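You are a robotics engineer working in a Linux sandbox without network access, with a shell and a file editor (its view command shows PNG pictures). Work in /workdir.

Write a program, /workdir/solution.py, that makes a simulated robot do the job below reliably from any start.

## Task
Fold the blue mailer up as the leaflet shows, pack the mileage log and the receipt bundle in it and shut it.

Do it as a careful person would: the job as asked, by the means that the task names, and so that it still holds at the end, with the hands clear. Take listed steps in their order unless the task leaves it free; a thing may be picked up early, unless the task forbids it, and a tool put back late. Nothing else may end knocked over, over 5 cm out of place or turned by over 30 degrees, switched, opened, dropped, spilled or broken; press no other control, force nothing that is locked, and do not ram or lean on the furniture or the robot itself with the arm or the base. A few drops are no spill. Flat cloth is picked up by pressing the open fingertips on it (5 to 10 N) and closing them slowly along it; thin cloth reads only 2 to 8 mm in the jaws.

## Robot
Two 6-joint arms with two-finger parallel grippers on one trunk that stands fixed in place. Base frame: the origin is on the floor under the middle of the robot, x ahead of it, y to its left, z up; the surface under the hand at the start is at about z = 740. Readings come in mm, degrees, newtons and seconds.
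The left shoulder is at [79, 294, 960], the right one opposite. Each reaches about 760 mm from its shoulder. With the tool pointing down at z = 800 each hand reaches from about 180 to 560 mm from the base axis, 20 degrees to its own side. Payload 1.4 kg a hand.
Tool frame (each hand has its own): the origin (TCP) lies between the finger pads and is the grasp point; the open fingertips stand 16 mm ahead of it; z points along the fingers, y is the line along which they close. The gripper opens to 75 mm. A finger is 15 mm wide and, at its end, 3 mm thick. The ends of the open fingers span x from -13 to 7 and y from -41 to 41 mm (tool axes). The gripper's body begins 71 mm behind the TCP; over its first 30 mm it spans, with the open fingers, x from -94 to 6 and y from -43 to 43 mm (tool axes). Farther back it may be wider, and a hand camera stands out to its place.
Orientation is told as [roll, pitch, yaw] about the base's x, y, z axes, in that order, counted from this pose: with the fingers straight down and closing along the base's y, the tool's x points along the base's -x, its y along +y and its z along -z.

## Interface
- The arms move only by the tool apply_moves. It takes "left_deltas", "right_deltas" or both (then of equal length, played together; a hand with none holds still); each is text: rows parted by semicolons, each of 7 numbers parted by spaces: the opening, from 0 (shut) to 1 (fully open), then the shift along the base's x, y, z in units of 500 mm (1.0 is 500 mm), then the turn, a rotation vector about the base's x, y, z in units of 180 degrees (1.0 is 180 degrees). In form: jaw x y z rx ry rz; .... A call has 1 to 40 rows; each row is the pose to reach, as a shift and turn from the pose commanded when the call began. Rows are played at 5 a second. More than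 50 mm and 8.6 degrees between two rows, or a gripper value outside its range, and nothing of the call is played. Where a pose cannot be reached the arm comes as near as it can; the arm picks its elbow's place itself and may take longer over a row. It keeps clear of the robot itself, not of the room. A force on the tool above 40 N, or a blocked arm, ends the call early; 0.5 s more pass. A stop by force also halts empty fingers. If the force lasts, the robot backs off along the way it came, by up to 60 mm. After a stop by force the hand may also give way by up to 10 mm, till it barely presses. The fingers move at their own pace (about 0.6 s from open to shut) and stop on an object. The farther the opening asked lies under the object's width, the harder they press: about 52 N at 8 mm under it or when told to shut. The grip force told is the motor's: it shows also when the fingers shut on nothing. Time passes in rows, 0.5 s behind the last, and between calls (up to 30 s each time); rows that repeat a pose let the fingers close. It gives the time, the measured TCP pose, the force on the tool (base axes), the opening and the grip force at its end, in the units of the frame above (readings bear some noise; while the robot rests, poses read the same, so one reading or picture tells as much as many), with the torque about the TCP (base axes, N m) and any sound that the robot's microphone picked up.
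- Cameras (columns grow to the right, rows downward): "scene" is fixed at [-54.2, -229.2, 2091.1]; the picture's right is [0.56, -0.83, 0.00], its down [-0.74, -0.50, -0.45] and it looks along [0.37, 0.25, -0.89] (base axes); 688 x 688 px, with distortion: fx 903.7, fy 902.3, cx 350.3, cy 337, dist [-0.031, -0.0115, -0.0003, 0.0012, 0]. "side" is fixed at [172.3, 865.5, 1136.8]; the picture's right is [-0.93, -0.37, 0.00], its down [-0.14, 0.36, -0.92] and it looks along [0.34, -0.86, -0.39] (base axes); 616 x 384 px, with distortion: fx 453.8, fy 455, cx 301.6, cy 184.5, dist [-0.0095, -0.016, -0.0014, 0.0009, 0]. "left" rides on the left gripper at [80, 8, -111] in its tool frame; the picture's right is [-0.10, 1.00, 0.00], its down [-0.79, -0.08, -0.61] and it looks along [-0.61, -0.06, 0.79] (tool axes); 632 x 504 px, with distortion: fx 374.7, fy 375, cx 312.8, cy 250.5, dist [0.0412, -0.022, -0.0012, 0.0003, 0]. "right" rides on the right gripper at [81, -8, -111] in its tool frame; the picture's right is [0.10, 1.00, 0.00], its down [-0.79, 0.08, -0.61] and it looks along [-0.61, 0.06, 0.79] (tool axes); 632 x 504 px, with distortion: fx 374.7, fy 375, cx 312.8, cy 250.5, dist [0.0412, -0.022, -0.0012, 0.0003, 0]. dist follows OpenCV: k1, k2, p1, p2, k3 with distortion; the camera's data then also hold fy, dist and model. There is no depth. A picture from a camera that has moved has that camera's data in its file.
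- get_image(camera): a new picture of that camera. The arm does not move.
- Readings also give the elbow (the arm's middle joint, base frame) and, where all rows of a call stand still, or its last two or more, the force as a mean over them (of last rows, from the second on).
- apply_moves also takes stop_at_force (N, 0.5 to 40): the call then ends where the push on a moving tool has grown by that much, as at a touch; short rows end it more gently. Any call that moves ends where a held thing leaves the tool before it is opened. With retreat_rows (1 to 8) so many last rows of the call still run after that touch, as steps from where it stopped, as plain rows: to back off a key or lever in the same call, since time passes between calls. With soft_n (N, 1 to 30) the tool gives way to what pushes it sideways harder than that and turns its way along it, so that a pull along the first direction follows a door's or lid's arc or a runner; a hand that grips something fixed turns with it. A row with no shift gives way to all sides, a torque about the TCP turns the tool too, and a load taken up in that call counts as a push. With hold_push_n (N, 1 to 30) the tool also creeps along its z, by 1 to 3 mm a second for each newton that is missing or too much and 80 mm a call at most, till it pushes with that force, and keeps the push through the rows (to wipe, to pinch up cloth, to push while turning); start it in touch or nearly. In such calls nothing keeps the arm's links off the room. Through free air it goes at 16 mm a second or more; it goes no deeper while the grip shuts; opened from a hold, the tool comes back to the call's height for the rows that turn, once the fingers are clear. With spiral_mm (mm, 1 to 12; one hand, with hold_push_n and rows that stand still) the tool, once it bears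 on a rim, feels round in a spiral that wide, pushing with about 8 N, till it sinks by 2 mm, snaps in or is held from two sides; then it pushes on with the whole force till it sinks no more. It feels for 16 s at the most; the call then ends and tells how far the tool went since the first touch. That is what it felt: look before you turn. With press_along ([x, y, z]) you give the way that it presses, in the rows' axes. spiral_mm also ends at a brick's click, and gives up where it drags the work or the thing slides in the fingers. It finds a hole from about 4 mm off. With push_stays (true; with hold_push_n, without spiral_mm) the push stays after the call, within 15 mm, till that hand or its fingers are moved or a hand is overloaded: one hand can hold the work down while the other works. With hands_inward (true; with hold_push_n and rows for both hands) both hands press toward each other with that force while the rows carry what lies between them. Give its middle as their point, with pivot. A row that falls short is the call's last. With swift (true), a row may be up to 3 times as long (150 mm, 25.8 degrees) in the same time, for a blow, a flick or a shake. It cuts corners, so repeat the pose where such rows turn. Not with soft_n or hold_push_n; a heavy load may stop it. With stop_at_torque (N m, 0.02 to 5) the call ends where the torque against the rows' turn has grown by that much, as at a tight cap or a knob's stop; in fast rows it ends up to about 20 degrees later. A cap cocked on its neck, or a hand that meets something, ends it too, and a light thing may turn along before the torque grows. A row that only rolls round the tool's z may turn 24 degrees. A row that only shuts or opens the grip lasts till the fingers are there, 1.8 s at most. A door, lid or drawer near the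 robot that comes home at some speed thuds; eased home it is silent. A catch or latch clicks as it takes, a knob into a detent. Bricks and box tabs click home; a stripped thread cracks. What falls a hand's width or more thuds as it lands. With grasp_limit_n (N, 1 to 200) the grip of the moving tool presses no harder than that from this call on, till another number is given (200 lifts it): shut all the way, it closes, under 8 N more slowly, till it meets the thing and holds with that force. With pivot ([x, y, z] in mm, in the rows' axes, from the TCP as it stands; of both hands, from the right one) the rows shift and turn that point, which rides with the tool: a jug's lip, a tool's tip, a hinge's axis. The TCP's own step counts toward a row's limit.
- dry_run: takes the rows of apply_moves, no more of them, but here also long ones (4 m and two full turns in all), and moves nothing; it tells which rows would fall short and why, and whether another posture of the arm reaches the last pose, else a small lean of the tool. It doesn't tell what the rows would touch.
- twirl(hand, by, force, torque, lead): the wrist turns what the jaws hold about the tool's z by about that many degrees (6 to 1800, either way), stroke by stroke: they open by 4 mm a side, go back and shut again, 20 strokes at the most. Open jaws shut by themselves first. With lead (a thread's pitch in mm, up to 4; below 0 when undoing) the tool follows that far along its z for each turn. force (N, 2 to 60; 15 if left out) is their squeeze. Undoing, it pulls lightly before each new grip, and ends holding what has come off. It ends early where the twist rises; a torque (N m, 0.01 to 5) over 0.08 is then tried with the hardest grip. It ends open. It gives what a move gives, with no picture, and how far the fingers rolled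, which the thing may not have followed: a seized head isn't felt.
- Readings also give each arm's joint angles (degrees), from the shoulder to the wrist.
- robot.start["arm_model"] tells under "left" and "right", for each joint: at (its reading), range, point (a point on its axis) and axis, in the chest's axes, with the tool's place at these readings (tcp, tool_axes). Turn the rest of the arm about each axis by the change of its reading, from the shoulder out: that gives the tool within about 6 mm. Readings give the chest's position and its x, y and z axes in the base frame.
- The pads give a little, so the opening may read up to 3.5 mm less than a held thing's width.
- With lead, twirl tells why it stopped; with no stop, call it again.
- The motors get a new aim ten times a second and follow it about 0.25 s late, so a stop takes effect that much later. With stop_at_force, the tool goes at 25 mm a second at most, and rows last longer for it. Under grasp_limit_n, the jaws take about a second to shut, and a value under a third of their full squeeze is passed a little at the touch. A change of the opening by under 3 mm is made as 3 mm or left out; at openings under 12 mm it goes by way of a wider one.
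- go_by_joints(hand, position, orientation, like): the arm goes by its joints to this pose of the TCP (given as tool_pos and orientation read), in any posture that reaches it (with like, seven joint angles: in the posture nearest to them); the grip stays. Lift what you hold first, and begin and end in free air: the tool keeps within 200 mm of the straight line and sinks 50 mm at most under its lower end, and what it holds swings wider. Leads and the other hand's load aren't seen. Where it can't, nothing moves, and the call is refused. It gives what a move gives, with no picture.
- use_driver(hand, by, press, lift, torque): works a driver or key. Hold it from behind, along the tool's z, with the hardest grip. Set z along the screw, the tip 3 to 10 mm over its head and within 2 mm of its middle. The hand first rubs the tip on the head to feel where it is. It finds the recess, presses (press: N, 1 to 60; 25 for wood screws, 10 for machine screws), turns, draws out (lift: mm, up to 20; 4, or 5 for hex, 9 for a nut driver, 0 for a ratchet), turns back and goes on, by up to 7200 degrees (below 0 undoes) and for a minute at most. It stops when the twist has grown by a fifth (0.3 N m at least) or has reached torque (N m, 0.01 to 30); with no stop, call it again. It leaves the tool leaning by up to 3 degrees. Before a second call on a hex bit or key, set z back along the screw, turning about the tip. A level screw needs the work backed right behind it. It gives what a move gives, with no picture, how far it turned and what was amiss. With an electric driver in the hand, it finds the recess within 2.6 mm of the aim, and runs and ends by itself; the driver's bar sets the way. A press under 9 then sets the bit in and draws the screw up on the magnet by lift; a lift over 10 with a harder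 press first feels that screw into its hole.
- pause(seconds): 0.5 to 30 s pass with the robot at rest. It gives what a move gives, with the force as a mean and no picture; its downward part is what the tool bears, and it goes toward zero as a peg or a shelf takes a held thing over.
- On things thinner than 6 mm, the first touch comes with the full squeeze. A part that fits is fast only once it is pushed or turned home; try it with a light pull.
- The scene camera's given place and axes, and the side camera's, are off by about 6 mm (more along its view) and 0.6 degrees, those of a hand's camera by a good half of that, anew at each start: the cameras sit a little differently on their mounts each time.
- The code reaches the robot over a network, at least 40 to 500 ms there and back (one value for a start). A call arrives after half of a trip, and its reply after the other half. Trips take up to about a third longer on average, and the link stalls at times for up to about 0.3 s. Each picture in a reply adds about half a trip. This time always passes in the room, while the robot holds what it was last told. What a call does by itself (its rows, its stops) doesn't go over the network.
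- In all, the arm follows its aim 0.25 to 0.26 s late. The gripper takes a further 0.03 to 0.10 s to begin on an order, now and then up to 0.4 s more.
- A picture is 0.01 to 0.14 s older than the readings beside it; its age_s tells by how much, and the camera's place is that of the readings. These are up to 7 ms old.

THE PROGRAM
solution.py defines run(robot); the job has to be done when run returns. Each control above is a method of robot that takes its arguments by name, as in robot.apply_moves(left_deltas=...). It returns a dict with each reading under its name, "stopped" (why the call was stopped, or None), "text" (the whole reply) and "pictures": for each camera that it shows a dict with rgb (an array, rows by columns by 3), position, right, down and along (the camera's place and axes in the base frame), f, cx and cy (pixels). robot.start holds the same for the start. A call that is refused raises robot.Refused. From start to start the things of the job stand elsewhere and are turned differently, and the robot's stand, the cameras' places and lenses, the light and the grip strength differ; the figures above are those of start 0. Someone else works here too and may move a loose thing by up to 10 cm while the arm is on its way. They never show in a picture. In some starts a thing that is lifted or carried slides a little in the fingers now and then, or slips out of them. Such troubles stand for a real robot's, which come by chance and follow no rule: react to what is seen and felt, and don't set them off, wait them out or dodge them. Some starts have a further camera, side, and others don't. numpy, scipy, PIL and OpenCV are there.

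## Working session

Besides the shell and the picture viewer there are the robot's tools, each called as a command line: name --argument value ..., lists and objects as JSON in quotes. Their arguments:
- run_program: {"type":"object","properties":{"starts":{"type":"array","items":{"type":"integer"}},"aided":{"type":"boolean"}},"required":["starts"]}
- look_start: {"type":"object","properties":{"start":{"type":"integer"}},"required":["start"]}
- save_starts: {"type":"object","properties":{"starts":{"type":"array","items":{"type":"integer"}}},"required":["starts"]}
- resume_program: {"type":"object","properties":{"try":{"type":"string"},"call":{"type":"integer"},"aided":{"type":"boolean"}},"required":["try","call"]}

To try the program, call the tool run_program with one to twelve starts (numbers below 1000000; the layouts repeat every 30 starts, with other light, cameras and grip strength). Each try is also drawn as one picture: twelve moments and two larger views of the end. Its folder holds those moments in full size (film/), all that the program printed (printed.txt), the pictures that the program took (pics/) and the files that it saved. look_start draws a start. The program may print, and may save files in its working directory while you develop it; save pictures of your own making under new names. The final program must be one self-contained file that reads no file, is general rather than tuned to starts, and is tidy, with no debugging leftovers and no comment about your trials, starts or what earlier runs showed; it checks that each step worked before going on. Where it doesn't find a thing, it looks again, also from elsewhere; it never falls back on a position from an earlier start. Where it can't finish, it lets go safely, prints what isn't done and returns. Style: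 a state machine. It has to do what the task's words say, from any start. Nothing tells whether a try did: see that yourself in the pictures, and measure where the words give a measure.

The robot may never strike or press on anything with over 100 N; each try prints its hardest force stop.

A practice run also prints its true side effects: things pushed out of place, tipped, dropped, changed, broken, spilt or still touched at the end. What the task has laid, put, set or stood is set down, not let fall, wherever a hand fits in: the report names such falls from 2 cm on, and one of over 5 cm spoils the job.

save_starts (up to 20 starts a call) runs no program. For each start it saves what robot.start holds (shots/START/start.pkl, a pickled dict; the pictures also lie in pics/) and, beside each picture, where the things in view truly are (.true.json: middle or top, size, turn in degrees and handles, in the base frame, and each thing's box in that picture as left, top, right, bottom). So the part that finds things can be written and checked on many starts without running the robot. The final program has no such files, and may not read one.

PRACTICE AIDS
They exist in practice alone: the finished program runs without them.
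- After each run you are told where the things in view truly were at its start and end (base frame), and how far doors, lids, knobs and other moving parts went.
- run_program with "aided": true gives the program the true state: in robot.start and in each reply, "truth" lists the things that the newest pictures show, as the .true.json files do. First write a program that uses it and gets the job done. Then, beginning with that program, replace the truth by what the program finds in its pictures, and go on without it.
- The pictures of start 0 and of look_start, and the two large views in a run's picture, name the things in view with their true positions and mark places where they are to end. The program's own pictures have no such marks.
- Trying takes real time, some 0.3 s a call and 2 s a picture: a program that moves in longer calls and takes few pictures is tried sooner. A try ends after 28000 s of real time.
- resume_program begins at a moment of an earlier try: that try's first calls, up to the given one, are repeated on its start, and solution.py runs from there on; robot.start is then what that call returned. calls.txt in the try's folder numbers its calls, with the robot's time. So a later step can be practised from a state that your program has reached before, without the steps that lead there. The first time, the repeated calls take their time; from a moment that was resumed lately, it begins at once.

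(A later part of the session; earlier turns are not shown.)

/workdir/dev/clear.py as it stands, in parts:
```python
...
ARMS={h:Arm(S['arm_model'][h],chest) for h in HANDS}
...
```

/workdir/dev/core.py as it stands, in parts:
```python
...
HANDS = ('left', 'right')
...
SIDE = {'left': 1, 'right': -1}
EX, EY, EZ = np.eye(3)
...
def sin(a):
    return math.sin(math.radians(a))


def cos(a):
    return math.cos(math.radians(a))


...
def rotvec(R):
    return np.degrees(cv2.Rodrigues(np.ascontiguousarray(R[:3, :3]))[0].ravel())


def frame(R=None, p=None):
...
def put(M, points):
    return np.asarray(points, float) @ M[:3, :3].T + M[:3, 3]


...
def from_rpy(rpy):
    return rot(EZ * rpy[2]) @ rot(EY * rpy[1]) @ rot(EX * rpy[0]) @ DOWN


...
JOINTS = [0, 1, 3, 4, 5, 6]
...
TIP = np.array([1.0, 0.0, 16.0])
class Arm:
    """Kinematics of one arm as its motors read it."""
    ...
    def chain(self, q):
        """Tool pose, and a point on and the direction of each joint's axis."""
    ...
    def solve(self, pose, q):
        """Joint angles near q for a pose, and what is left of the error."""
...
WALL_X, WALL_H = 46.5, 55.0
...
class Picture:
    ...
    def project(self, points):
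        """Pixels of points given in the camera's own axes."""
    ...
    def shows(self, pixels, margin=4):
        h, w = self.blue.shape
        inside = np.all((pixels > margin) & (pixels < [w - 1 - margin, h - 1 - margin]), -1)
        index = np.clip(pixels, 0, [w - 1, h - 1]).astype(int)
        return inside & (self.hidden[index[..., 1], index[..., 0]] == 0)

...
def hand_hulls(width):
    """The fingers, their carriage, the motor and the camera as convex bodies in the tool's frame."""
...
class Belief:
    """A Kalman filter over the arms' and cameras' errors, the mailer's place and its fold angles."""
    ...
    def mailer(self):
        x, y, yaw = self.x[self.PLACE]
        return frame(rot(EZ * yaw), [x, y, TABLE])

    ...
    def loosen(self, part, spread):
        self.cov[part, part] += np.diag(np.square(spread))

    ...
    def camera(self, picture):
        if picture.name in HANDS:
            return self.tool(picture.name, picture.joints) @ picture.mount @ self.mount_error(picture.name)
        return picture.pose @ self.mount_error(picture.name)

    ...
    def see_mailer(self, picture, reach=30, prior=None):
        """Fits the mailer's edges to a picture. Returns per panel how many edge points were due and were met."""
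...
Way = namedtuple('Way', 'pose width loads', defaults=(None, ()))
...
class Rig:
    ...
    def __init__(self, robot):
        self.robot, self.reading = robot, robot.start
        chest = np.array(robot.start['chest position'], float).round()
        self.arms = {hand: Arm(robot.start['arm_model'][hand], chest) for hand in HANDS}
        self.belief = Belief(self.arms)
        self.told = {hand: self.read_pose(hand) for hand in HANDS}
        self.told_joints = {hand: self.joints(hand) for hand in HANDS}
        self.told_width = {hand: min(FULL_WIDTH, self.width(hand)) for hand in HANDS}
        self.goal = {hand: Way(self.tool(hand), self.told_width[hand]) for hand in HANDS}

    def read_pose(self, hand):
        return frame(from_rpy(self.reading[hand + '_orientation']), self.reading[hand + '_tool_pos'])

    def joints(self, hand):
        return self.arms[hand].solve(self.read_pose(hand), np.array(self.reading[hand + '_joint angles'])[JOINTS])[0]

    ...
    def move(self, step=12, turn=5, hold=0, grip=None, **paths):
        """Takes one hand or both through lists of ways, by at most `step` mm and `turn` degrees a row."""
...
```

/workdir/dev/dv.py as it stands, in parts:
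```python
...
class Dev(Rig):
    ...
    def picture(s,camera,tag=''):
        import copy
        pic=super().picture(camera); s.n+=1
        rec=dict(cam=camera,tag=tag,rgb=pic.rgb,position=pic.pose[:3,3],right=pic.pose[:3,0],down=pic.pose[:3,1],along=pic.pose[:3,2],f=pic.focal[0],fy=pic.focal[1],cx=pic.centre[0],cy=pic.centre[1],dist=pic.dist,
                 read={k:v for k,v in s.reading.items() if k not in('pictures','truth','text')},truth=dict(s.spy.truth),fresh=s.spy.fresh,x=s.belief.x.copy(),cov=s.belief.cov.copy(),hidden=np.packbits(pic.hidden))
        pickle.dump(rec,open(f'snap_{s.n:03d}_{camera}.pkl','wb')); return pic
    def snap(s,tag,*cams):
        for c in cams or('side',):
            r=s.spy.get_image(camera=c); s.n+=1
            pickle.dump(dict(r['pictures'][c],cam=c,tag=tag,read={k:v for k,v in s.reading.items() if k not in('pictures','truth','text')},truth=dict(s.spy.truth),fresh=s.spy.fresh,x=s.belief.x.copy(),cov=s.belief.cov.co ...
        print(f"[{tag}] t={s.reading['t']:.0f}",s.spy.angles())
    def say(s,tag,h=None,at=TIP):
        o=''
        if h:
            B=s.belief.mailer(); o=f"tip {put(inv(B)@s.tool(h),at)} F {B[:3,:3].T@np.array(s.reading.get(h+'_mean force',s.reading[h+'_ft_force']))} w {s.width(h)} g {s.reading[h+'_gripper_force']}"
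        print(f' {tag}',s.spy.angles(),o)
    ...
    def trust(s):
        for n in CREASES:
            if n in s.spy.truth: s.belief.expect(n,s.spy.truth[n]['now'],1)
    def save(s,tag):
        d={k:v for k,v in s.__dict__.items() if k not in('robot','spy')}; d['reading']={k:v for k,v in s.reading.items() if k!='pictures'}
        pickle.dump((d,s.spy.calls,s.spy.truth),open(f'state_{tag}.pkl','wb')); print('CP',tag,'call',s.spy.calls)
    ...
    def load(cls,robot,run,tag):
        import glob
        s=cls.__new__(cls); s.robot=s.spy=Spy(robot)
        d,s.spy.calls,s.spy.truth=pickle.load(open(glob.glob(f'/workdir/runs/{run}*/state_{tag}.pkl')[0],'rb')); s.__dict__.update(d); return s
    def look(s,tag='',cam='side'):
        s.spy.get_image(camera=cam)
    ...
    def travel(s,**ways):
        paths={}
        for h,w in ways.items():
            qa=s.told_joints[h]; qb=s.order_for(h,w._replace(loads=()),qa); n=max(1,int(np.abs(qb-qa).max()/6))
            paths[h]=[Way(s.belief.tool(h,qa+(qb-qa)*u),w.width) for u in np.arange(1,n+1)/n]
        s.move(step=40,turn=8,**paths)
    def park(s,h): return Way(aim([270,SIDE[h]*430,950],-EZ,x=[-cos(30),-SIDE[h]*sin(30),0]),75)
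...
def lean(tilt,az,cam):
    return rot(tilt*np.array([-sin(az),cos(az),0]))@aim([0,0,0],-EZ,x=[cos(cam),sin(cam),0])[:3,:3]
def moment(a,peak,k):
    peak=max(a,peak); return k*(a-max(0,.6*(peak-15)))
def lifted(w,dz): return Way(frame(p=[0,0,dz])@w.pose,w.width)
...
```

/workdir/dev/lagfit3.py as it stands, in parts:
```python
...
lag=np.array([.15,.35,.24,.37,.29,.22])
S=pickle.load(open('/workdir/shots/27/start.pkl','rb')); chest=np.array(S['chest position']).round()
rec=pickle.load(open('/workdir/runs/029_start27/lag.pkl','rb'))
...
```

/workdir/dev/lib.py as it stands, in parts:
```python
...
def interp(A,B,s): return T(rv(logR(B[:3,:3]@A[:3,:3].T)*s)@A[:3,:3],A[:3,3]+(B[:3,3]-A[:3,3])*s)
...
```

```bash
/workdir/lg
```

```text
/workdir/runs/032_start27
 squeezed box [380.0, 100.0] -11 tilt 0 fw=11 liw=6 tip [-75.4  41.6   1. ] F [-1.4 -0.9 22.3] w 59.9 g 11.6
 top box [382.0, 99.0] -12 tilt 0 fw=49 liw=6 tip [-65.1  41.8  19.1] F [-4.  -0.4 18.1] w 50.5 g 15.0
 back box [382.0, 99.0] -12 tilt 0 fw=15 liw=6 riw=6 tip [-88.7  42.2   1.7] F [ 1.6 -2.5 24.2] w 69.9 g 0.0
 squeezed box [380.0, 100.0] -12 tilt 3 fw=15 low=1 liw=6 tip [-81.4  43.2   1.2] F [-1.4 -1.1 22.7] w 51.3 g 9.0
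 top box [380.0, 100.0] -12 tilt 0 fw=52 low=1 liw=6 tip [-66.7  42.6  19.1] F [-4.1 -0.6 18.5] w 50.2 g 15.7
 back box [380.0, 100.0] -12 tilt 4 fw=18 low=1 liw=6 row=1 riw=6 tip [-90.7  42.4   1.9] F [ 0.6 -1.9 23.8] w 70.2 g 0.1
 end box [380.0, 100.0] -12 tilt 0 fw=18 low=1 liw=6 row=1 tip [-75.2  45.8  69.3] F [ 0.  -0.2 -1.1] w 70.5 g 0.1
CP a call 106
 squeezed box [379.0, 100.0] -11 tilt 0 fw=18 low=1 liw=6 row=1 tip [-74.8  42.9   1.4] F [-0.9 -0.7 21.1] w 58.6 g 10.1
 top box [380.0, 99.0] -11 tilt 0 fw=61 liw=6 tip [-64.3  42.4  18.9] F [-2.2 -0.7 17.9] w 48.1 g 14.4
   >> 220.2 ['stops so far: 1, the hardest at 40 N', 'stopped in row 5 (left hand): the force on the tool passed its limit at 40 N (the readings are from after the stop); the commanded pose is now the mea']
line 178, in ratchet
    g.move(**{h:[S(top*.6,w+8),S(-2,70)]},turn=6,grip=200); g.look(); g.say('back',h)
    ~~~~~~^^^^^^^^^^^^^^^^^^^^^^^^^^^^^^^^^^^^^^^^^^^^^^^^
  File "/workdir/dev/core.py", line 587, in move
    self.play({hand: rows[hand][first:first + 40] for hand in paths}, grip)
    ~~~~~~~~~^^^^^^^^^^^^^^^^^^^^^^^^^^^^^^^^^^^^^^^^^^^^^^^^^^^^^^^^^^^^^^
  File "/workdir/dev/core.py", line 604, in play
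    raise Trouble(f'a move was cut short: {self.reading["stopped"] or "out of reach"}')
core.Trouble: a move was cut short: stopped in row 5 (left hand): the force on the tool passed its limit at 40 N (the readings are from after the stop); the commanded pose is now the measured one
```

```bash
cd /workdir/dev; cat >> dv.py <<'E'

def page(g,a,r,Y,R,k=5.5,peak=0,share=1,off=3.2):
    d=EX*cos(a)+EZ*sin(a); n=EZ*cos(a)-EX*sin(a)
    return g.w(np.array([WALL_X,Y,1.5])+r*d-off*n,R,0,loads=[(share*n*max(0,moment(a,peak,k))/r,TIP)])
E
cat > exp.py <<'E'
from dv import *
def run(robot):
    g=Dev.load(robot,'032','a'); b=g.belief
    g.travel(left=g.park('left')); b.loosen(b.PLACE,[4,4,2]); b.see_mailer(g.picture('scene'),10)
    RH=lean(25,235,290)
    w=g.w([-88,-20,3],RH,0); g.travel(right=lifted(w,90)); g.move(right=[lifted(w,30)],hold=1)
    print(b.see_mailer(g.picture('right'))[1].sum()); w=g.w([-88,-20,3],RH,0)
    g.move(right=[w,w._replace(loads=[(-8*EZ,TIP)])],step=8,hold=1); g.snap('seesaw','side'); g.say('','right')
    R=lean(55,90,180); w=g.w([108,145,4],R,0)
    g.travel(left=lifted(w,80)); g.move(left=[w,g.w([104,64,6],R,0)]); g.snap('under','side'); g.say('','left')
    w=g.w([-24,15,3],RH,0)
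    g.move(right=[lifted(g.goal['right'],30),lifted(w,30),w,w._replace(loads=[(-28*EZ,TIP)])],step=10,hold=1); g.snap('held','side'); g.say('','right')
    g.save('held')
    for A in([10,20,30],[40,50,60],[70,80,90],[100,110],[120],[130],[140]):
        g.move(left=[page(g,a,np.interp(a,[20,70],[58,47]),np.interp(a,[30,80],[64,50]),R) for a in A],step=10); g.look(); g.say(A[-1],'left')
        if A[-1] in(60,110,140): g.snap('','side')
    g.move(left=[page(g,a,47,50,R,peak=140) for a in(120,100,80,60)]+[g.w([100,150,60],R,0)],step=15); g.snap('end','side'); g.trust()
    g.save('a')
E
python3 fake.py | cut -c1-200
```

```text
17.0
seesaw  R [-88. -20.   3.] q[ 66.  47. 100.  17.  97. -32.]: fw=-5f
  R [-88. -20.   3.] q[ 66.  47. 100.  17.  97. -32.]: fw=-5fTraceback (most recent call last):
  File "/workdir/dev/fake.py", line 26, in <module>
    import exp; exp.FAKE=True; exp.run(Fake())
                               ~~~~~~~^^^^^^^^
  File "/workdir/dev/exp.py", line 10, in run
    g.travel(left=lifted(w,80)); g.move(left=[w,g.w([104,64,6],R,0)]); g.snap('under','side'); g.say('','left')
    ~~~~~~~~^^^^^^^^^^^^^^^^^^^
  File "/workdir/dev/dv.py", line 67, in travel
    qa=s.told_joints[h]; qb=s.order_for(h,w._replace(loads=()),qa); n=max(1,int(np.abs(qb-qa).max()/6))
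                            ~~~~~~~~~~~^^^^^^^^^^^^^^^^^^^^^^^^^^^
  File "/workdir/dev/core.py", line 563, in order_for
    raise Trouble(f'the {hand} hand cannot reach {way.pose[:3, 3].round()}')
core.Trouble: the left hand cannot reach [507. 240. 833.]
```

resume_program --try "032_start27" --call 106 --aided true

```text
start 27: the program ran to its end; ended at 223 s after 7 calls; force stops 0; side effects: records box front is still touched; picture: runs/033_start27/film.png
truly, at the start (base frame, mm): blue mailer middle [377.0, 93.0, 741.0], turned -98.0 degrees; mileage log middle [536.0, -284.0, 752.0], turned -127.0 degrees; blue mailer inside top [381.0, 93.0, 743.0], turned -98.0 degrees; receipt bundle middle [461.0, -219.0, 752.0], turned -136.0 degrees; blue mailer front wall middle [304.0, 103.0, 741.0], turned to 0.0 degrees (shut 90.0, open 0.0); blue mailer right front ear middle [292.0, 4.0, 741.0], turned to -0.0 degrees (shut 90.0, open 0.0); blue mailer right outer wall middle [362.0, -17.0, 741.0], turned to -0.0 degrees (shut 90.0, open 0.0); blue mailer left front ear middle [319.0, 202.0, 741.0], turned to -0.0 degrees (shut 90.0, open 0.0); blue mailer back wall middle [451.0, 83.0, 741.0], turned to -0.0 degrees (shut 90.0, open 0.0); blue mailer left outer wall middle [392.0, 203.0, 741.0], turned to -0.0 degrees (shut 90.0, open 0.0); blue mailer right wall top middle [358.0, -47.0, 741.0], turned to -0.0 degrees (shut 90.0, open 0.0); blue mailer right back ear middle [436.0, -15.0, 741.0], turned to 0.0 degrees (shut 90.0, open 0.0); blue mailer left wall top middle [396.0, 234.0, 741.0], turned to -0.0 degrees (shut 90.0, open 0.0); blue mailer right inner wall middle [354.0, -77.0, 741.0], turned to -0.0 degrees (shut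 90.0, open 0.0); blue mailer left back ear middle [462.0, 183.0, 741.0], turned to 0.0 degrees (shut 90.0, open 0.0); blue mailer left inner wall middle [400.0, 264.0, 741.0], turned to -0.0 degrees (shut 90.0, open 0.0)
truly, at the end (base frame, mm): blue mailer middle [378.0, 100.0, 755.0], turned -101.0 degrees; mileage log middle [536.0, -284.0, 752.0], turned -127.0 degrees; blue mailer inside top [382.0, 99.0, 758.0], turned -101.0 degrees; receipt bundle middle [461.0, -219.0, 752.0], turned -136.0 degrees; blue mailer front wall middle [308.0, 114.0, 742.0], turned to 16.3 degrees (shut 90.0, open 0.0); blue mailer right front ear middle [289.0, 16.0, 742.0], turned to 0.0 degrees (shut 90.0, open 0.0); blue mailer left front ear middle [329.0, 211.0, 742.0], turned to 0.0 degrees (shut 90.0, open 0.0); blue mailer right outer wall middle [356.0, -9.0, 755.0], turned to 0.8 degrees (shut 90.0, open 0.0); blue mailer right wall top middle [350.0, -39.0, 756.0], turned to 0.5 degrees (shut 90.0, open 0.0); blue mailer left outer wall middle [400.0, 208.0, 755.0], turned to 0.8 degrees (shut 90.0, open 0.0); blue mailer back wall middle [448.0, 86.0, 776.0], turned to -0.1 degrees (shut 90.0, open 0.0); blue mailer right inner wall middle [343.0, -68.0, 759.0], turned to 6.3 degrees (shut 90.0, open 0.0); blue mailer right back ear middle [427.0, -12.0, 776.0], turned to 0.1 degrees (shut 90.0, open 0.0); blue mailer left wall top middle [406.0, 239.0, 756.0], turned to 0.2 degrees (shut 90.0, open 0.0); blue mailer left back ear middle [466.0, 184.0, 776.0], turned to 0.1 degrees (shut 90.0, open 0.0); blue mailer left inner wall middle [411.0, 268.0, 759.0], turned to 5.8 degrees (shut 90.0, open 0.0)
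truly, parts that move: blue mailer front wall turns from 90 (shut) to 0 (open) degrees: 0 at the start, 0 to 51.6 on the way, 16.3 at the end; blue mailer right front ear turns from 90 (shut) to 0 (open) degrees: -0 at the start, -0 to -0 on the way, 0 at the end; blue mailer right outer wall turns from 90 (shut) to 0 (open) degrees: -0 at the start, -0 to 0.8 on the way, 0.8 at the end; blue mailer left front ear turns from 90 (shut) to 0 (open) degrees: -0 at the start, -0 to -0 on the way, 0 at the end; blue mailer back wall turns from 90 (shut) to 0 (open) degrees: -0 at the start, -0.2 to -0 on the way, -0.1 at the end; blue mailer left outer wall turns from 90 (shut) to 0 (open) degrees: -0 at the start, -0 to 0.9 on the way, 0.8 at the end; blue mailer right wall top turns from 90 (shut) to 0 (open) degrees: -0 at the start, -0 to 0.6 on the way, 0.5 at the end; blue mailer right back ear turns from 90 (shut) to 0 (open) degrees: 0 at the start, 0 to 0.1 on the way, 0.1 at the end
```

```bash
/workdir/lg; cd /workdir; python3 dev/sheet.py -c side -n 4 -w 400
```

```text
/workdir/runs/033_start27
91
[seesaw] t=223 box [378.0, 100.0] -11 tilt 17 fw=16 low=1 liw=6 row=1 riw=6
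  box [378.0, 100.0] -11 tilt 17 fw=16 low=1 liw=6 row=1 riw=6 tip [-89.2 -19.    5.1] F [-0.7 -0.3  8.8] w 0.0 g 41.2
cent call last):
  File "solution.py", line 6, in run
    try: exp.run(robot)
         ~~~~~~~^^^^^^^
  File "/workdir/dev/exp.py", line 10, in run
    g.travel(left=lifted(w,80)); g.move(left=[w,g.w([104,64,6],R,0)]); g.snap('under','side'); g.say('','left')
    ~~~~~~~~^^^^^^^^^^^^^^^^^^^
  File "/workdir/dev/dv.py", line 67, in travel
    qa=s.told_joints[h]; qb=s.order_for(h,w._replace(loads=()),qa); n=max(1,int(np.abs(qb-qa).max()/6))
                            ~~~~~~~~~~~^^^^^^^^^^^^^^^^^^^^^^^^^^^
  File "/workdir/dev/core.py", line 563, in order_for
    raise Trouble(f'the {hand} hand cannot reach {way.pose[:3, 3].round()}')
core.Trouble: the left hand cannot reach [508. 238. 833.]

/workdir/runs/033_start27
```

```bash
cd /workdir/dev; cat top.py; python3 - <<'E'
import json,glob,numpy as np,os
for n in range(30):
    T=json.load(open(glob.glob(f'/workdir/shots/{n}/pics/*scene.true.json')[0])); T=T if isinstance(T,list) else T.get('things',T)
    d={t['name']:t for t in T}; m=d['blue mailer']; x,y=m['centre'][:2]; a=np.radians(m['yaw']+90)
    px=max(x-75*np.cos(a)-s*62*np.sin(a) for s in(1,-1))
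    print(n,int(x),int(y),int(m['yaw']+90),'pry',int(px),'side' if glob.glob(f'/workdir/shots/{n}/pics/*side.png') else '-',end=' | ' if n%3<2 else '\n')
E
```

```text
from core import *
import pickle,sys
def top(n,k=.3):
    s=pickle.load(open(f'../shots/{n}/start.pkl','rb')); p=Picture('scene',s['pictures']['scene'])
    X,Y=np.meshgrid(np.arange(800,0,-1/k),np.arange(550,-520,-1/k),indexing='ij')
    u=p.project(put(inv(p.pose),np.dstack([X,Y,0*X+742]))).astype(np.float32)
    im=cv2.remap(np.ascontiguousarray(p.rgb[...,::-1]),u[...,0],u[...,1],cv2.INTER_LINEAR)
    for x in(200,400,600): cv2.line(im,(0,int((800-x)*k)),(8,int((800-x)*k)),(0,0,255),1); cv2.line(im,(int(550*k)-4,int((800-x)*k)),(int(550*k)+4,int((800-x)*k)),(0,0,255),1)
    cv2.putText(im,str(n),(2,14),0,.5,(0,0,255),2)
    return im
ims=[top(n) for n in range(30)]
cv2.imwrite('../pics/v.png',np.vstack([np.hstack(ims[i:i+5]) for i in range(0,30,5)]))
0 359 214 22 pry 312 side | 1 264 173 -11 pry 202 side | 2 271 93 15 pry 214 side
3 390 187 14 pry 332 side | 4 269 81 28 pry 231 side | 5 296 148 34 pry 268 side
6 276 177 7 pry 209 side | 7 392 230 28 pry 354 side | 8 240 17 -12 pry 179 side
9 334 235 -24 pry 290 side | 10 243 183 33 pry 213 side | 11 358 183 33 pry 328 side
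12 392 59 -6 pry 323 side | 13 295 96 -23 pry 250 side | 14 242 129 -15 pry 185 side
15 291 132 -21 pry 243 side | 16 379 -19 27 pry 340 side | 17 277 133 -28 pry 239 side
18 243 121 5 pry 173 side | 19 253 153 -1 pry 179 side | 20 389 226 34 pry 361 side
21 259 240 15 pry 202 side | 22 277 63 0 pry 202 side | 23 269 270 28 pry 231 side
24 250 293 0 pry 175 side | 25 244 129 1 pry 170 side | 26 305 40 6 pry 236 side
27 377 93 -8 pry 311 side | 28 359 185 14 pry 301 side | 29 325 24 -6 pry 256 side
```

```bash
cd /workdir/dev; cat >> dv.py <<'E'

def dry(g,h,*poses):
    told=g.told[h]
    r=g.spy.robot.dry_run(**{h+'_deltas':';'.join(' '.join(f'{v:.6f}' for v in (1,*(p[:3,3]-told[:3,3])/500,*rotvec(p[:3,:3]@told[:3,:3].T)/180)) for p in poses)})
    return r
E
cat > exp.py <<'E'
from dv import *
def run(robot):
    g=Dev(robot); first=True
    for h in HANDS:
      s=SIDE[h]
      for tilt,az,cam in((0,0,90),(0,0,135),(0,0,180),(0,0,225),(0,0,255),(30,90,90),(30,90,180),(30,135,225),(30,135,45),(30,180,90),(55,135,225),(55,135,60),(55,110,200)):
        R=lean(tilt,az*s,cam*s); o=''
        for y in(-60,30,120,210,300):
            def P(x,z=742): return frame(R,np.array([x,y*s,z])-R@TIP)
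            lo=None
            for x in range(120,400,20):
                q,e=g.arms[h].solve(P(x),g.arms[h].solve(frame(R,[320,s*200,850]),g.joints(h))[0])
                if e>1: continue
                try: r=dry(g,h,frame(lean(0,0,180),[330,s*250,880]),frame(R,[330,s*250,850]),P(max(x,300),790),P(x))
                except robot.Refused as ex: print(ex); return
                if first: print({k:v for k,v in r.items() if k!='pictures'}); first=False
                if 'row 4' not in r['text'] and 'short' not in r['text'].replace('no row','') or 'All' in r['text']: lo=x; break
                last=r['text']
            o+=f' {lo}'
        print(h,tilt,az,cam,o)
      break
    print(last)
E
```

```text
(no output)
```

run_program --starts '[25]' --aided true

```text
start 25: the program ran to its end; ended at 168 s after 441 calls; force stops 0; side effects: none; picture: runs/034_start25/film.png
truly, at the start (base frame, mm): blue mailer middle [244.0, 129.0, 741.0], turned -89.0 degrees; mileage log middle [391.0, -274.0, 752.0], turned 5.0 degrees; blue mailer inside top [248.0, 129.0, 743.0], turned -89.0 degrees; receipt bundle middle [393.0, -374.0, 752.0], turned -4.0 degrees; blue mailer back wall middle [318.0, 130.0, 741.0], turned to -0.0 degrees (shut 90.0, open 0.0); blue mailer lid middle [391.0, 131.0, 741.0], turned to -0.0 degrees (shut 90.0, open 0.0); blue mailer right back ear middle [318.0, 30.0, 741.0], turned to 0.0 degrees (shut 90.0, open 0.0); blue mailer right lid wing middle [392.0, 40.0, 741.0], turned to 0.0 degrees (shut 90.0, open 0.0); blue mailer right outer wall middle [246.0, 18.0, 741.0], turned to -0.0 degrees (shut 90.0, open 0.0); blue mailer left back ear middle [315.0, 230.0, 741.0], turned to 0.0 degrees (shut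 90.0, open 0.0); blue mailer left lid wing middle [389.0, 223.0, 741.0], turned to 0.0 degrees (shut 90.0, open 0.0); blue mailer tuck flap middle [459.0, 133.0, 741.0], turned to -0.0 degrees (shut 90.0, open 0.0); blue mailer right wall top middle [247.0, -13.0, 741.0], turned to -0.0 degrees (shut 90.0, open 0.0); blue mailer front wall middle [170.0, 127.0, 741.0], turned to 0.0 degrees (shut 90.0, open 0.0); blue mailer left outer wall middle [242.0, 240.0, 741.0], turned to -0.0 degrees (shut 90.0, open 0.0); blue mailer right inner wall middle [247.0, -43.0, 741.0], turned to -0.0 degrees (shut 90.0, open 0.0)
truly, at the end (base frame, mm): blue mailer middle [244.0, 129.0, 741.0], turned -89.0 degrees; mileage log middle [391.0, -274.0, 752.0], turned 5.0 degrees; blue mailer inside top [248.0, 129.0, 743.0], turned -89.0 degrees; receipt bundle middle [393.0, -374.0, 752.0], turned -4.0 degrees; blue mailer back wall middle [318.0, 130.0, 741.0], turned to -0.0 degrees (shut 90.0, open 0.0); blue mailer lid middle [391.0, 131.0, 741.0], turned to -0.0 degrees (shut 90.0, open 0.0); blue mailer right back ear middle [318.0, 30.0, 741.0], turned to 0.0 degrees (shut 90.0, open 0.0); blue mailer right lid wing middle [392.0, 40.0, 741.0], turned to 0.0 degrees (shut 90.0, open 0.0); blue mailer right outer wall middle [246.0, 18.0, 741.0], turned to -0.0 degrees (shut 90.0, open 0.0); blue mailer left back ear middle [315.0, 230.0, 741.0], turned to 0.0 degrees (shut 90.0, open 0.0); blue mailer left lid wing middle [389.0, 223.0, 741.0], turned to 0.0 degrees (shut 90.0, open 0.0); blue mailer tuck flap middle [459.0, 133.0, 741.0], turned to -0.0 degrees (shut 90.0, open 0.0); blue mailer right wall top middle [247.0, -13.0, 741.0], turned to -0.0 degrees (shut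 90.0, open 0.0); blue mailer front wall middle [170.0, 127.0, 741.0], turned to 0.0 degrees (shut 90.0, open 0.0); blue mailer left outer wall middle [242.0, 240.0, 741.0], turned to -0.0 degrees (shut 90.0, open 0.0); blue mailer right inner wall middle [247.0, -43.0, 741.0], turned to -0.0 degrees (shut 90.0, open 0.0)
truly, parts that move: blue mailer back wall turns from 90 (shut) to 0 (open) degrees: -0 at the start, -0 to -0 on the way, -0 at the end; blue mailer lid turns from 90 (shut) to 0 (open) degrees: -0 at the start, -0 to -0 on the way, -0 at the end; blue mailer right back ear turns from 90 (shut) to 0 (open) degrees: 0 at the start, 0 to 0 on the way, 0 at the end; blue mailer right lid wing turns from 90 (shut) to 0 (open) degrees: 0 at the start, 0 to 0 on the way, 0 at the end; blue mailer right outer wall turns from 90 (shut) to 0 (open) degrees: -0 at the start, -0 to -0 on the way, -0 at the end; blue mailer left back ear turns from 90 (shut) to 0 (open) degrees: 0 at the start, 0 to 0 on the way, 0 at the end; blue mailer left lid wing turns from 90 (shut) to 0 (open) degrees: 0 at the start, 0 to 0 on the way, 0 at the end; blue mailer tuck flap turns from 90 (shut) to 0 (open) degrees: -0 at the start, -0 to -0 on the way, -0 at the end
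```

```bash
/workdir/lg | cut -c1-700
```

```text
/workdir/runs/034_start25
{'stopped': None, 'text': 'left hand would fall short: row 3, 4 (row 3: the arm would meet the other arm; short by 47.0 mm and 0.0 degrees; no clear posture reaches the last pose from here)', 'left hand would fall short': 'row 3, 4 (row 3: the arm would meet the other arm; short by 47.0 mm and 0.0 degrees; no clear posture reaches the last pose from here)', 'truth': [{'name': 'blue mailer', 'centre': [244.0, 129.0, 741.0], 'size': [166.0, 93.0, 3.0], 'yaw': -89.0, 'tilt': 0, 'foot_top_z': [740.0, 743.0]}, {'name': 'mileage log', 'centre': [391.0, -274.0, 752.0], 'size': [112.0, 52.0, 16.0], 'yaw': 5.0, 'tilt': 0, 'foot_top_z': [744.0, 760.0]}, {'name': 'blue mailer inside', 'top': [248.0, 12
left 0 0 90  None 240 240 240 240
left 0 0 135  None 220 220 220 220
left 0 0 180  180 180 180 200 220
left 0 0 225  220 220 220 220 220
left 0 0 255  None 300 240 240 240
left 30 90 90  240 240 240 240 240
left 30 90 180  280 280 280 280 280
left 30 135 225  300 300 300 300 300
left 30 135 45  None None None None None
left 30 180 90  260 260 260 260 300
left 55 135 225  340 340 340 340 340
left 55 135 60  340 340 360 360 None
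left 55 110 200  320 320 300 300 300
left hand would fall short: row 4 (row 4: the arm would meet the robot's body; short by 49.0 mm and 0.0 degrees; no clear posture reaches the last pose from here; it does with the tool turned by [-3.0, 8.0, -12.0] degrees about the base axes)
```

```bash
cd /workdir/dev; cat > exp.py <<'E'
from dv import *
import re
def run(robot):
    g=Dev(robot); g.travel(right=g.park('right'),left=Way(frame(lean(0,0,180),[330,250,880])))
    h='left'; rng=np.random.default_rng(0); rec=[]
    for i in range(700):
        R=lean(rng.choice([0,15,30,45,55]),rng.uniform(0,360),rng.uniform(40,265)); p=np.array([rng.uniform(160,340),rng.uniform(-40,400),rng.uniform(742,830)])
        P=frame(R,p-R@TIP); q,e=g.arms[h].solve(P,g.arms[h].solve(frame(R,[340,200,850]),g.joints(h))[0])
        if e>.5 or min(put(P,u)[:,2].min() for u in hand_hulls(0)[2:])<745: continue
        t=dry(g,h,frame(R,[380,p[1]*.5+120,860]),P)['text']; rec.append((P,q,t))
    pickle.dump(rec,open('dry.pkl','wb'))
    from collections import Counter
    for k,v in Counter(re.sub(r'-?[\d.]{3,}','#',t)[:150] for _,_,t in rec).most_common(12): print(v,k)
E
```

```text
(no output)
```

run_program --starts '[25]'

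```text
start 25: the program ran to its end; ended at 213 s after 556 calls; force stops 0; side effects: none; picture: runs/035_start25/film.png
truly, at the start (base frame, mm): blue mailer middle [244.0, 129.0, 741.0], turned -89.0 degrees; mileage log middle [391.0, -274.0, 752.0], turned 5.0 degrees; blue mailer inside top [248.0, 129.0, 743.0], turned -89.0 degrees; receipt bundle middle [393.0, -374.0, 752.0], turned -4.0 degrees; blue mailer back wall middle [318.0, 130.0, 741.0], turned to -0.0 degrees (shut 90.0, open 0.0); blue mailer lid middle [391.0, 131.0, 741.0], turned to -0.0 degrees (shut 90.0, open 0.0); blue mailer right back ear middle [318.0, 30.0, 741.0], turned to 0.0 degrees (shut 90.0, open 0.0); blue mailer right lid wing middle [392.0, 40.0, 741.0], turned to 0.0 degrees (shut 90.0, open 0.0); blue mailer right outer wall middle [246.0, 18.0, 741.0], turned to -0.0 degrees (shut 90.0, open 0.0); blue mailer left back ear middle [315.0, 230.0, 741.0], turned to 0.0 degrees (shut 90.0, open 0.0); blue mailer left lid wing middle [389.0, 223.0, 741.0], turned to 0.0 degrees (shut 90.0, open 0.0); blue mailer tuck flap middle [459.0, 133.0, 741.0], turned to -0.0 degrees (shut 90.0, open 0.0); blue mailer right wall top middle [247.0, -13.0, 741.0], turned to -0.0 degrees (shut 90.0, open 0.0); blue mailer front wall middle [170.0, 127.0, 741.0], turned to 0.0 degrees (shut 90.0, open 0.0); blue mailer left outer wall middle [242.0, 240.0, 741.0], turned to -0.0 degrees (shut 90.0, open 0.0); blue mailer right inner wall middle [247.0, -43.0, 741.0], turned to -0.0 degrees (shut 90.0, open 0.0)
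truly, at the end (base frame, mm): blue mailer middle [244.0, 129.0, 741.0], turned -89.0 degrees; mileage log middle [391.0, -274.0, 752.0], turned 5.0 degrees; blue mailer inside top [248.0, 129.0, 743.0], turned -89.0 degrees; receipt bundle middle [393.0, -374.0, 752.0], turned -4.0 degrees; blue mailer left back ear middle [315.0, 230.0, 741.0], turned to 0.0 degrees (shut 90.0, open 0.0); blue mailer left lid wing middle [389.0, 223.0, 741.0], turned to 0.0 degrees (shut 90.0, open 0.0); blue mailer left outer wall middle [242.0, 240.0, 741.0], turned to -0.0 degrees (shut 90.0, open 0.0); blue mailer left wall top middle [242.0, 271.0, 741.0], turned to -0.0 degrees (shut 90.0, open 0.0); blue mailer left inner wall middle [241.0, 301.0, 741.0], turned to -0.0 degrees (shut 90.0, open 0.0); blue mailer back wall middle [318.0, 130.0, 741.0], turned to -0.0 degrees (shut 90.0, open 0.0); blue mailer lid middle [391.0, 131.0, 741.0], turned to -0.0 degrees (shut 90.0, open 0.0); blue mailer left front ear middle [170.0, 227.0, 741.0], turned to -0.0 degrees (shut 90.0, open 0.0); blue mailer tuck flap middle [459.0, 133.0, 741.0], turned to -0.0 degrees (shut 90.0, open 0.0); blue mailer front wall middle [170.0, 127.0, 741.0], turned to 0.0 degrees (shut 90.0, open 0.0); blue mailer right lid wing middle [392.0, 40.0, 741.0], turned to 0.0 degrees (shut 90.0, open 0.0); blue mailer right back ear middle [318.0, 30.0, 741.0], turned to 0.0 degrees (shut 90.0, open 0.0)
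truly, parts that move: blue mailer back wall turns from 90 (shut) to 0 (open) degrees: -0 at the start, -0 to -0 on the way, -0 at the end; blue mailer lid turns from 90 (shut) to 0 (open) degrees: -0 at the start, -0 to -0 on the way, -0 at the end; blue mailer right back ear turns from 90 (shut) to 0 (open) degrees: 0 at the start, 0 to 0 on the way, 0 at the end; blue mailer right lid wing turns from 90 (shut) to 0 (open) degrees: 0 at the start, 0 to 0 on the way, 0 at the end; blue mailer right outer wall turns from 90 (shut) to 0 (open) degrees: -0 at the start, -0 to -0 on the way, -0 at the end; blue mailer left back ear turns from 90 (shut) to 0 (open) degrees: 0 at the start, 0 to 0 on the way, 0 at the end; blue mailer left lid wing turns from 90 (shut) to 0 (open) degrees: 0 at the start, 0 to 0 on the way, 0 at the end; blue mailer tuck flap turns from 90 (shut) to 0 (open) degrees: -0 at the start, -0 to -0 on the way, -0 at the end
```

```bash
/workdir/lg | cut -c1-200
```

```text
/workdir/runs/035_start25
316 every row is in reach
182 left hand would fall short: row 2 (row 2: the arm would meet the robot's body; short by # mm and # degrees; no clear posture reaches the last pose fro
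32 left hand would fall short: row 1, 2 (row 1: joint 4 at its end (1 is at the shoulder); short by # mm and # degrees; another posture of the arm reache
18 left hand would fall short: row 1 (row 1: joint 4 at its end (1 is at the shoulder); short by # mm and # degrees; another posture of the arm reaches t
6 left hand would fall short: row 1, 2 (row 1: joint 4 at its end (1 is at the shoulder); short by # mm and # degrees; no clear posture reaches the last
1 left hand would fall short: row 1, 2 (row 1: joint 6 at its end (1 is at the shoulder); short by # mm and # degrees; no clear posture reaches the last
```

```bash
cd /workdir/dev; cat > body.py <<'E'
from clear import *
rec=[r for r in pickle.load(open('/workdir/runs/035_start25/dry.pkl','rb')) if r[2].startswith('every') or "row 2: the arm would meet the robot" in r[2]]
bad=np.array(['body' in r[2] for r in rec]); a=ARMS['left']; P=np.array([r[0] for r in rec]); Q=np.array([r[1] for r in rec])
print(len(rec),bad.sum()); M,pts,ax=a.chain(Q[0]); print(put(inv(M),pts),a.limits.T)
def best(v):
    o=np.argsort(v); b=bad[o]; err=np.cumsum(~b)+(b.sum()-np.cumsum(b)); i=err.argmin(); return err[i],v[o][i]
res=[]
for x in range(-100,120,10):
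    for z in range(-260,20,10):
        W=P@np.array([x,0,z,1.]); res.append((*best(W[:,0]),x,z))
print(sorted(res)[:4])
e,t,x,z=sorted(res)[0]; W=P@np.array([x,0,z,1.])
import re
im=np.full((420,1200,3),255,np.uint8)
for w,b,q in zip(W,bad,Q):
    c=(0,0,220) if b else (0,150,0)
    cv2.circle(im,(int(w[0]),int(400-(w[2]-780)*1.8)),2,c,-1); cv2.circle(im,(int(400+w[0]*.8),int(330-w[1]*.6)),2,c,-1); cv2.circle(im,(int(800+w[0]*.8),int(410-q[2]*2.4)),2,c,-1)
cv2.imwrite('../pics/v.png',im)
for r,w,b in zip(rec,W,bad):
    if b!=(w[0]<=t) and abs(w[0]-t)>12: print(b,w[:3],put(r[0],TIP),put(r[0],[96,0,-114]),r[1].round())
E
python3 body.py | head -40
```

```text
498 182
[[  82.    48.4 -199.4]
 [  40.1   46.4 -217.1]
 [ -17.9  148.3 -453.6]
 [ -51.9   30.8 -233. ]
 [ -82.2   -9.8 -166.2]
 [ -44.     0.  -130.9]] [[-148.  -88.    2.  -88.    2. -118.]
 [ 173.  118.  175.   88.  178.  118.]]
[(np.int64(41), np.float64(232.0648961065693), -20, -70), (np.int64(42), np.float64(229.34274674888204), -30, -70), (np.int64(42), np.float64(232.45448960866025), -30, -60), (np.int64(42), np.float64(234.05161298248797), -30, -80)]
True [279.6  74.8 822. ] [283.9 131.1 753.9] [158.7  48.7 812.7] [ 53.  47. 101.  59. 128.  69.]
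True [270.2 -54.1 865.8] [327.6 -22.2 806.4] [174.8  19.3 835.7] [ 69.  43.  97.  31. 144.  24.]
True [249.6 262.4 829.1] [218.  310.5 761.8] [164.5 172.2 824.6] [ 22.  31. 133.  47. 125.  72.]
True [270.2 -42.8 862.7] [321.8  -2.2 803.3] [164.3  14.2 832.3] [ 69.  46.  91.  45. 145.  39.]
True [283.3 264.6 836.8] [279.5 250.5 749.5] [161.2 275.1 855.8] [  5.  12. 149.   7.  81.   3.]
True [259.5  27.  890.4] [308.   36.2 816.9] [160.8  91.4 851.6] [ 63.  18. 129.   7. 128.  20.]
False [207.3 -18.4 901.1] [186.4 -16.8 815.1] [ 91.7  -9.2 945.1] [ 62.  28. 105.  47.  90.  57.]
True [280.6 348.6 901.2] [326.8 332.8 827.4] [171.5 305.8 860.4] [-21. -15. 163.  -9.  70.   8.]
True [250.2 134.1 838.6] [282.  115.  758.2] [166.6  42.5 844. ] [ 43.  10. 156. -10. 109.  92.]
False [209.3 135.1 871.8] [188.3 134.1 785.8] [ 93.4 129.2 915.8] [ 43.   9. 140.  31.  90.  46.]
True [250.6 302.3 817. ] [199.7 248.1 768.9] [161.4 382.4 849.1] [-14.  43. 126.  54.  52. -53.]
True [279.6 137.3 847.8] [281.1 132.6 759.4] [156.2 138.8 860.9] [ 36.  16. 139.  12.  96.  35.]
False [219.4 239.8 888.3] [204.4 225.1 802.3] [136.6 158.5 932.3] [ 14.  -7. 151.  36.  90.  58.]
True [294.5 417.4 800. ] [302.7 346.6 747.5] [170.6 416.5 807.4] [-41.  45. 120.  39.  39. -40.]
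False [210.2 144.1 915.1] [226.  157.7 829.1] [168.8 258.  941.3] [ 52.  -6. 143.  31.  99. -22.]
False [213.3 105.2 895.2] [212.7 156.8 823.2] [115.1  35.7 864.9] [ 59.  27. 115.  72. 121. 102.]
False [205.5  25.  836.1] [178.9   1.9 754.9] [ 93.3  27.  888.9] [ 55.  26. 129.  15.  79.  61.]
True [265.7 283.3 822.9] [307.7 342.  771.7] [161.  348.2 837.9] [ 28.  27. 166. -44. 138. -33.]
True [266.9 116.  884.7] [278.4 175.7 820.4] [180.6  48.  827. ] [ 52.  34. 110.  73. 134. 108.]
False [204.7  48.2 871.3] [194.9 -17.8 813.1] [ 89.4  45.4 916.9] [ 49.  12. 155. -27.  68.  77.]
```

```bash
cd /workdir/dev; cat > body.py <<'E'
from clear import *
from scipy.optimize import differential_evolution
rec=[r for r in pickle.load(open('/workdir/runs/035_start25/dry.pkl','rb')) if r[2].startswith('every') or "row 2: the arm would meet the robot" in r[2]]
bad=np.array(['body' in r[2] for r in rec]); a=ARMS['left']; P=np.array([r[0] for r in rec]); Q=np.array([r[1] for r in rec])
H=hand_hulls(75); pts=np.vstack([H[2],H[3],[[x,y,z] for x in(20,50,80,96) for y in(-18,18) for z in(-98,-130)]])
W=np.einsum('nij,mj->nmi',P[:,:3,:3],pts)+P[:,None,:3,3]
def gap(p):
    dx=W[...,0]-p[0]; dz=W[...,2]-p[1]; d=np.where((dx>0)&(dz>0),np.hypot(dx,dz),np.maximum(dx,dz))
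    return d.min(1)-p[2]
def cost(p):
    g=gap(p); return np.sum(1/(1+np.exp(np.clip(np.where(bad,-g,g)/2,-30,30))))
r=differential_evolution(cost,[(60,220),(760,900),(0,60)],seed=0,maxiter=60); g=gap(r.x); print(r.x,r.fun,((g<0)!=bad).sum())
for k in np.where(((g<0)!=bad)&(np.abs(g)>5))[0][:14]: print(bad[k],round(g[k]),put(P[k],TIP),put(P[k],[96,0,-114]),put(P[k],[-44,0,-131]),Q[k].round())
E
python3 body.py | head -40
```

```text
[105.7 831.2  60. ] 49.18869365615981 45
True 6 [186.8 388.  820.3] [162.8 296.  950.3] [198.1 431.5 967.3] [-44.  -8. 147.  41.  90.  32.]
True 25 [192.9 347.2 813.5] [193.6 434.8 948.6] [246.5 304.1 950.9] [ -1.   1. 144.  50.  91. -70.]
True 9 [185.  269.7 814.3] [125.  164.1 920. ] [211.5 265.7 965.6] [ 16. -15. 153.  46. 105.  68.]
False -43 [229.7 234.5 794.1] [ 99.  181.3 871.7] [225.3 128.  904.8] [ 52.  24. 133.  45. 130.  46.]
False -12 [292.5 220.6 760.2] [167.4 249.7 857.2] [230.1 123.5 861.7] [ 52.  28. 144.   5. 135. -10.]
True 8 [168.2 316.2 821.9] [ 92.6 373.7 951.9] [204.  288.9 968.9] [  4. -20. 155.  45.  90. -33.]
True 7 [182.7 334.9 813.8] [107.  392.2 943.8] [218.6 307.7 960.8] [ -3. -15. 154.  41.  90. -40.]
False -39 [211.4 297.8 743.5] [116.3 281.6 872.5] [235.9 355.5 884. ] [-20.  11. 156.  12.  75.  10.]
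False -10 [212.8 -15.2 762.9] [136.8 -72.1 892.9] [248.9  11.7 909.9] [ 57.  31. 114.  35.  90.  94.]
True 17 [162.7 262.8 829.1] [192.8 381.3 933.9] [182.3 248.8 980.9] [ 19. -23. 154.  54.  76. -78.]
False -27 [213.2 155.2 754.4] [118.8 182.9 881.8] [258.5 196.  895.6] [ 26.  13. 149.  12.  76.  30.]
True 43 [176.5 175.9 825.6] [111.6 127.2 964.6] [247.8 163.5 961.2] [ 36.   9. 133.  54.  91.  52.]
False -9 [210.3 259.6 766.4] [127.4 213.1 896.4] [249.5 281.6 913.4] [  6.   4. 153.  24.  90.  35.]
False -26 [219.4  95.6 759.4] [125.1 159.2 873.4] [256.  118.8 907. ] [ 42.  16. 141.  12.  80.  23.]
```

```bash
cd /workdir/dev; python3 - <<'E'
from core import *
import pickle,glob
out=[]
for f in sorted(glob.glob('/workdir/runs/020_start27/snap_*_left.pkl')+glob.glob('/workdir/runs/020_start27/snap_*_right.pkl')):
    p=pickle.load(open(f,'rb')); pic=Picture(p['cam'],p); S=pickle.load(open('/workdir/shots/27/start.pkl','rb')); chest=np.array(S['chest position']).round()
    arms={h:Arm(S['arm_model'][h],chest) for h in HANDS}; b=Belief(arms); b.x=p['x']; h=p['cam']; r=p['read']
    T=frame(from_rpy(r[h+'_orientation']),r[h+'_tool_pos']); pic.mount=inv(T)@pic.pose; pic.joints=arms[h].solve(T,np.array(r[h+'_joint angles'])[JOINTS])[0]
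    for s in(1,-1):
        P=put(inv(b.camera(pic))@b.mailer(),[0,s*76.3,3]); u=pic.project(P)
        if P[2]<260 and pic.shows(u[None],45)[0]:
            c=p['rgb'][int(u[1])-45:int(u[1])+45,int(u[0])-45:int(u[0])+45,::-1]; out.append(cv2.resize(c,(270,270),interpolation=cv2.INTER_CUBIC))
print(len(out)); cv2.imwrite('../pics/v.png',np.hstack(out[:4]))
E
```

```text
3
```

View /workdir/pics/v.png

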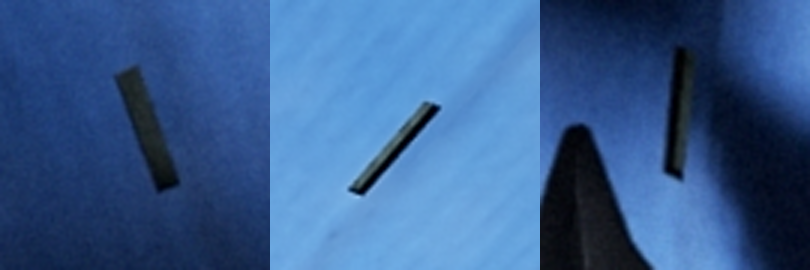

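```bash
cd /workdir/dev; cat > exp.py <<'E'
from dv import *
def run(robot):
    g=Dev.load(robot,'020','cal'); b=g.belief; h='left'
    R=lean(0,0,180); W=lambda Y,z=3,F=0:g.w([0,Y,z],R,0,loads=[(-F*EZ,TIP)])
    g.travel(left=lifted(W(76),70)); g.move(left=[lifted(W(76),25)],hold=1); b.see_mailer(g.picture(h))
    for Y in(66,72,74,76,78,80):
        g.move(left=[W(Y,12),W(Y),W(Y,3,6)],step=6,hold=2); g.say(Y,h); g.move(left=[W(Y,12)])
    g.move(left=[W(62,12),W(62),W(62,3,6)],step=6,hold=1)
    for Y in(72,82,92,110,130):
        g.move(left=[W(Y,3,6)],step=4,hold=1); g.look(); g.say(Y,h)
    g.snap('',h)
E
```

```text
(no output)
```

resume_program --try "020_start27" --call 25 --aided true

```text
start 27: the program ran to its end; ended at 83 s after 27 calls; force stops 0; side effects: records box is still touched; picture: runs/036_start27/film.png
truly, at the start (base frame, mm): blue mailer middle [377.0, 93.0, 741.0], turned -98.0 degrees; mileage log middle [536.0, -284.0, 752.0], turned -127.0 degrees; blue mailer inside top [381.0, 93.0, 743.0], turned -98.0 degrees; receipt bundle middle [461.0, -219.0, 752.0], turned -136.0 degrees; blue mailer front wall middle [304.0, 103.0, 741.0], turned to 0.0 degrees (shut 90.0, open 0.0); blue mailer right front ear middle [292.0, 4.0, 741.0], turned to -0.0 degrees (shut 90.0, open 0.0); blue mailer right outer wall middle [362.0, -17.0, 741.0], turned to -0.0 degrees (shut 90.0, open 0.0); blue mailer left front ear middle [319.0, 202.0, 741.0], turned to -0.0 degrees (shut 90.0, open 0.0); blue mailer back wall middle [451.0, 83.0, 741.0], turned to -0.0 degrees (shut 90.0, open 0.0); blue mailer left outer wall middle [392.0, 203.0, 741.0], turned to -0.0 degrees (shut 90.0, open 0.0); blue mailer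 right wall top middle [358.0, -47.0, 741.0], turned to -0.0 degrees (shut 90.0, open 0.0); blue mailer right back ear middle [436.0, -15.0, 741.0], turned to 0.0 degrees (shut 90.0, open 0.0); blue mailer left wall top middle [396.0, 234.0, 741.0], turned to -0.0 degrees (shut 90.0, open 0.0); blue mailer right inner wall middle [354.0, -77.0, 741.0], turned to -0.0 degrees (shut 90.0, open 0.0); blue mailer left back ear middle [462.0, 183.0, 741.0], turned to 0.0 degrees (shut 90.0, open 0.0); blue mailer left inner wall middle [400.0, 264.0, 741.0], turned to -0.0 degrees (shut 90.0, open 0.0)
truly, at the end (base frame, mm): blue mailer middle [382.0, 134.0, 741.0], turned -98.0 degrees; mileage log middle [536.0, -284.0, 752.0], turned -127.0 degrees; blue mailer inside top [386.0, 134.0, 743.0], turned -98.0 degrees; receipt bundle middle [461.0, -219.0, 752.0], turned -136.0 degrees; blue mailer left outer wall middle [397.0, 244.0, 742.0], turned to 0.0 degrees (shut 90.0, open 0.0); blue mailer left wall top middle [402.0, 275.0, 742.0], turned to -0.0 degrees (shut 90.0, open 0.0); blue mailer left back ear middle [468.0, 223.0, 742.0], turned to 0.0 degrees (shut 90.0, open 0.0); blue mailer left front ear middle [324.0, 243.0, 742.0], turned to 0.0 degrees (shut 90.0, open 0.0); blue mailer left inner wall middle [406.0, 304.0, 742.0], turned to -0.0 degrees (shut 90.0, open 0.0); blue mailer back wall middle [455.0, 124.0, 741.0], turned to -0.0 degrees (shut 90.0, open 0.0); blue mailer front wall middle [309.0, 145.0, 742.0], turned to 0.0 degrees (shut 90.0, open 0.0); blue mailer left lid wing middle [540.0, 204.0, 742.0], turned to 0.0 degrees (shut 90.0, open 0.0); blue mailer lid middle [527.0, 113.0, 741.0], turned to 0.0 degrees (shut 90.0, open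 0.0); blue mailer right outer wall middle [366.0, 24.0, 742.0], turned to 0.0 degrees (shut 90.0, open 0.0); blue mailer right back ear middle [439.0, 25.0, 742.0], turned to 0.0 degrees (shut 90.0, open 0.0); blue mailer right front ear middle [296.0, 46.0, 742.0], turned to 0.0 degrees (shut 90.0, open 0.0)
truly, parts that move: blue mailer front wall turns from 90 (shut) to 0 (open) degrees: 0 at the start, 0 to 0 on the way, 0 at the end; blue mailer right front ear turns from 90 (shut) to 0 (open) degrees: -0 at the start, -0 to -0 on the way, 0 at the end; blue mailer right outer wall turns from 90 (shut) to 0 (open) degrees: -0 at the start, -0 to -0 on the way, 0 at the end; blue mailer left front ear turns from 90 (shut) to 0 (open) degrees: -0 at the start, -0 to -0 on the way, 0 at the end; blue mailer back wall turns from 90 (shut) to 0 (open) degrees: -0 at the start, -0 to -0 on the way, -0 at the end; blue mailer left outer wall turns from 90 (shut) to 0 (open) degrees: -0 at the start, -0 to -0 on the way, 0 at the end; blue mailer right wall top turns from 90 (shut) to 0 (open) degrees: -0 at the start, -0 to -0 on the way, -0 at the end; blue mailer right back ear turns from 90 (shut) to 0 (open) degrees: 0 at the start, 0 to 0 on the way, 0 at the end
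```

```bash
/workdir/lg | cut -c1-200
```

```text
/workdir/runs/036_start27
 66 box [377.0, 93.0] -8 tilt 0  tip [ 0.3 66.6  3.2] F [ 0.6 -0.2  6.7] w 0.0 g 41.6
 72 box [377.0, 93.0] -8 tilt 0  tip [ 1.1 70.5  3. ] F [ 1.2 -1.4  6.8] w 0.0 g 41.5
 74 box [377.0, 93.0] -8 tilt 0  tip [-1.2 74.   3. ] F [-0.4 -0.8  6.4] w 0.0 g 41.4
 76 box [377.0, 93.0] -8 tilt 0  tip [-1.7 77.4  0.2] F [ 1.1 -1.   7.7] w 0.0 g 41.9
 78 box [377.0, 94.0] -8 tilt 0  tip [-1.8 78.6  0.6] F [ 1.1 -1.3  6. ] w 0.0 g 41.6
 80 box [377.0, 94.0] -8 tilt 0  tip [ 1.5 79.9  2.9] F [ 1.2 -1.   5. ] w 0.0 g 41.7
 72 box [377.0, 94.0] -8 tilt 0  tip [ 0.2 64.9  2.9] F [ 1.4 -2.4  5.7] w 0.0 g 41.3
 82 box [377.0, 97.0] -8 tilt 0  tip [ 0.6 69.   3. ] F [ 2.1 -3.2  6.5] w 0.0 g 41.6
 92 box [378.0, 104.0] -8 tilt 0  tip [ 0.1 78.1  2.9] F [ 1.4 -1.6  5.8] w 0.0 g 41.3
 110 box [380.0, 117.0] -8 tilt 0  tip [ 0.6 93.7  2.6] F [ 1.7 -2.4  7. ] w 0.0 g 41.6
 130 box [382.0, 134.0] -8 tilt 0  tip [  1.2 114.8   2.6] F [ 1.7 -3.6  5.6] w 0.0 g 41.3
[] t=83 box [382.0, 134.0] -8 tilt 0 
```

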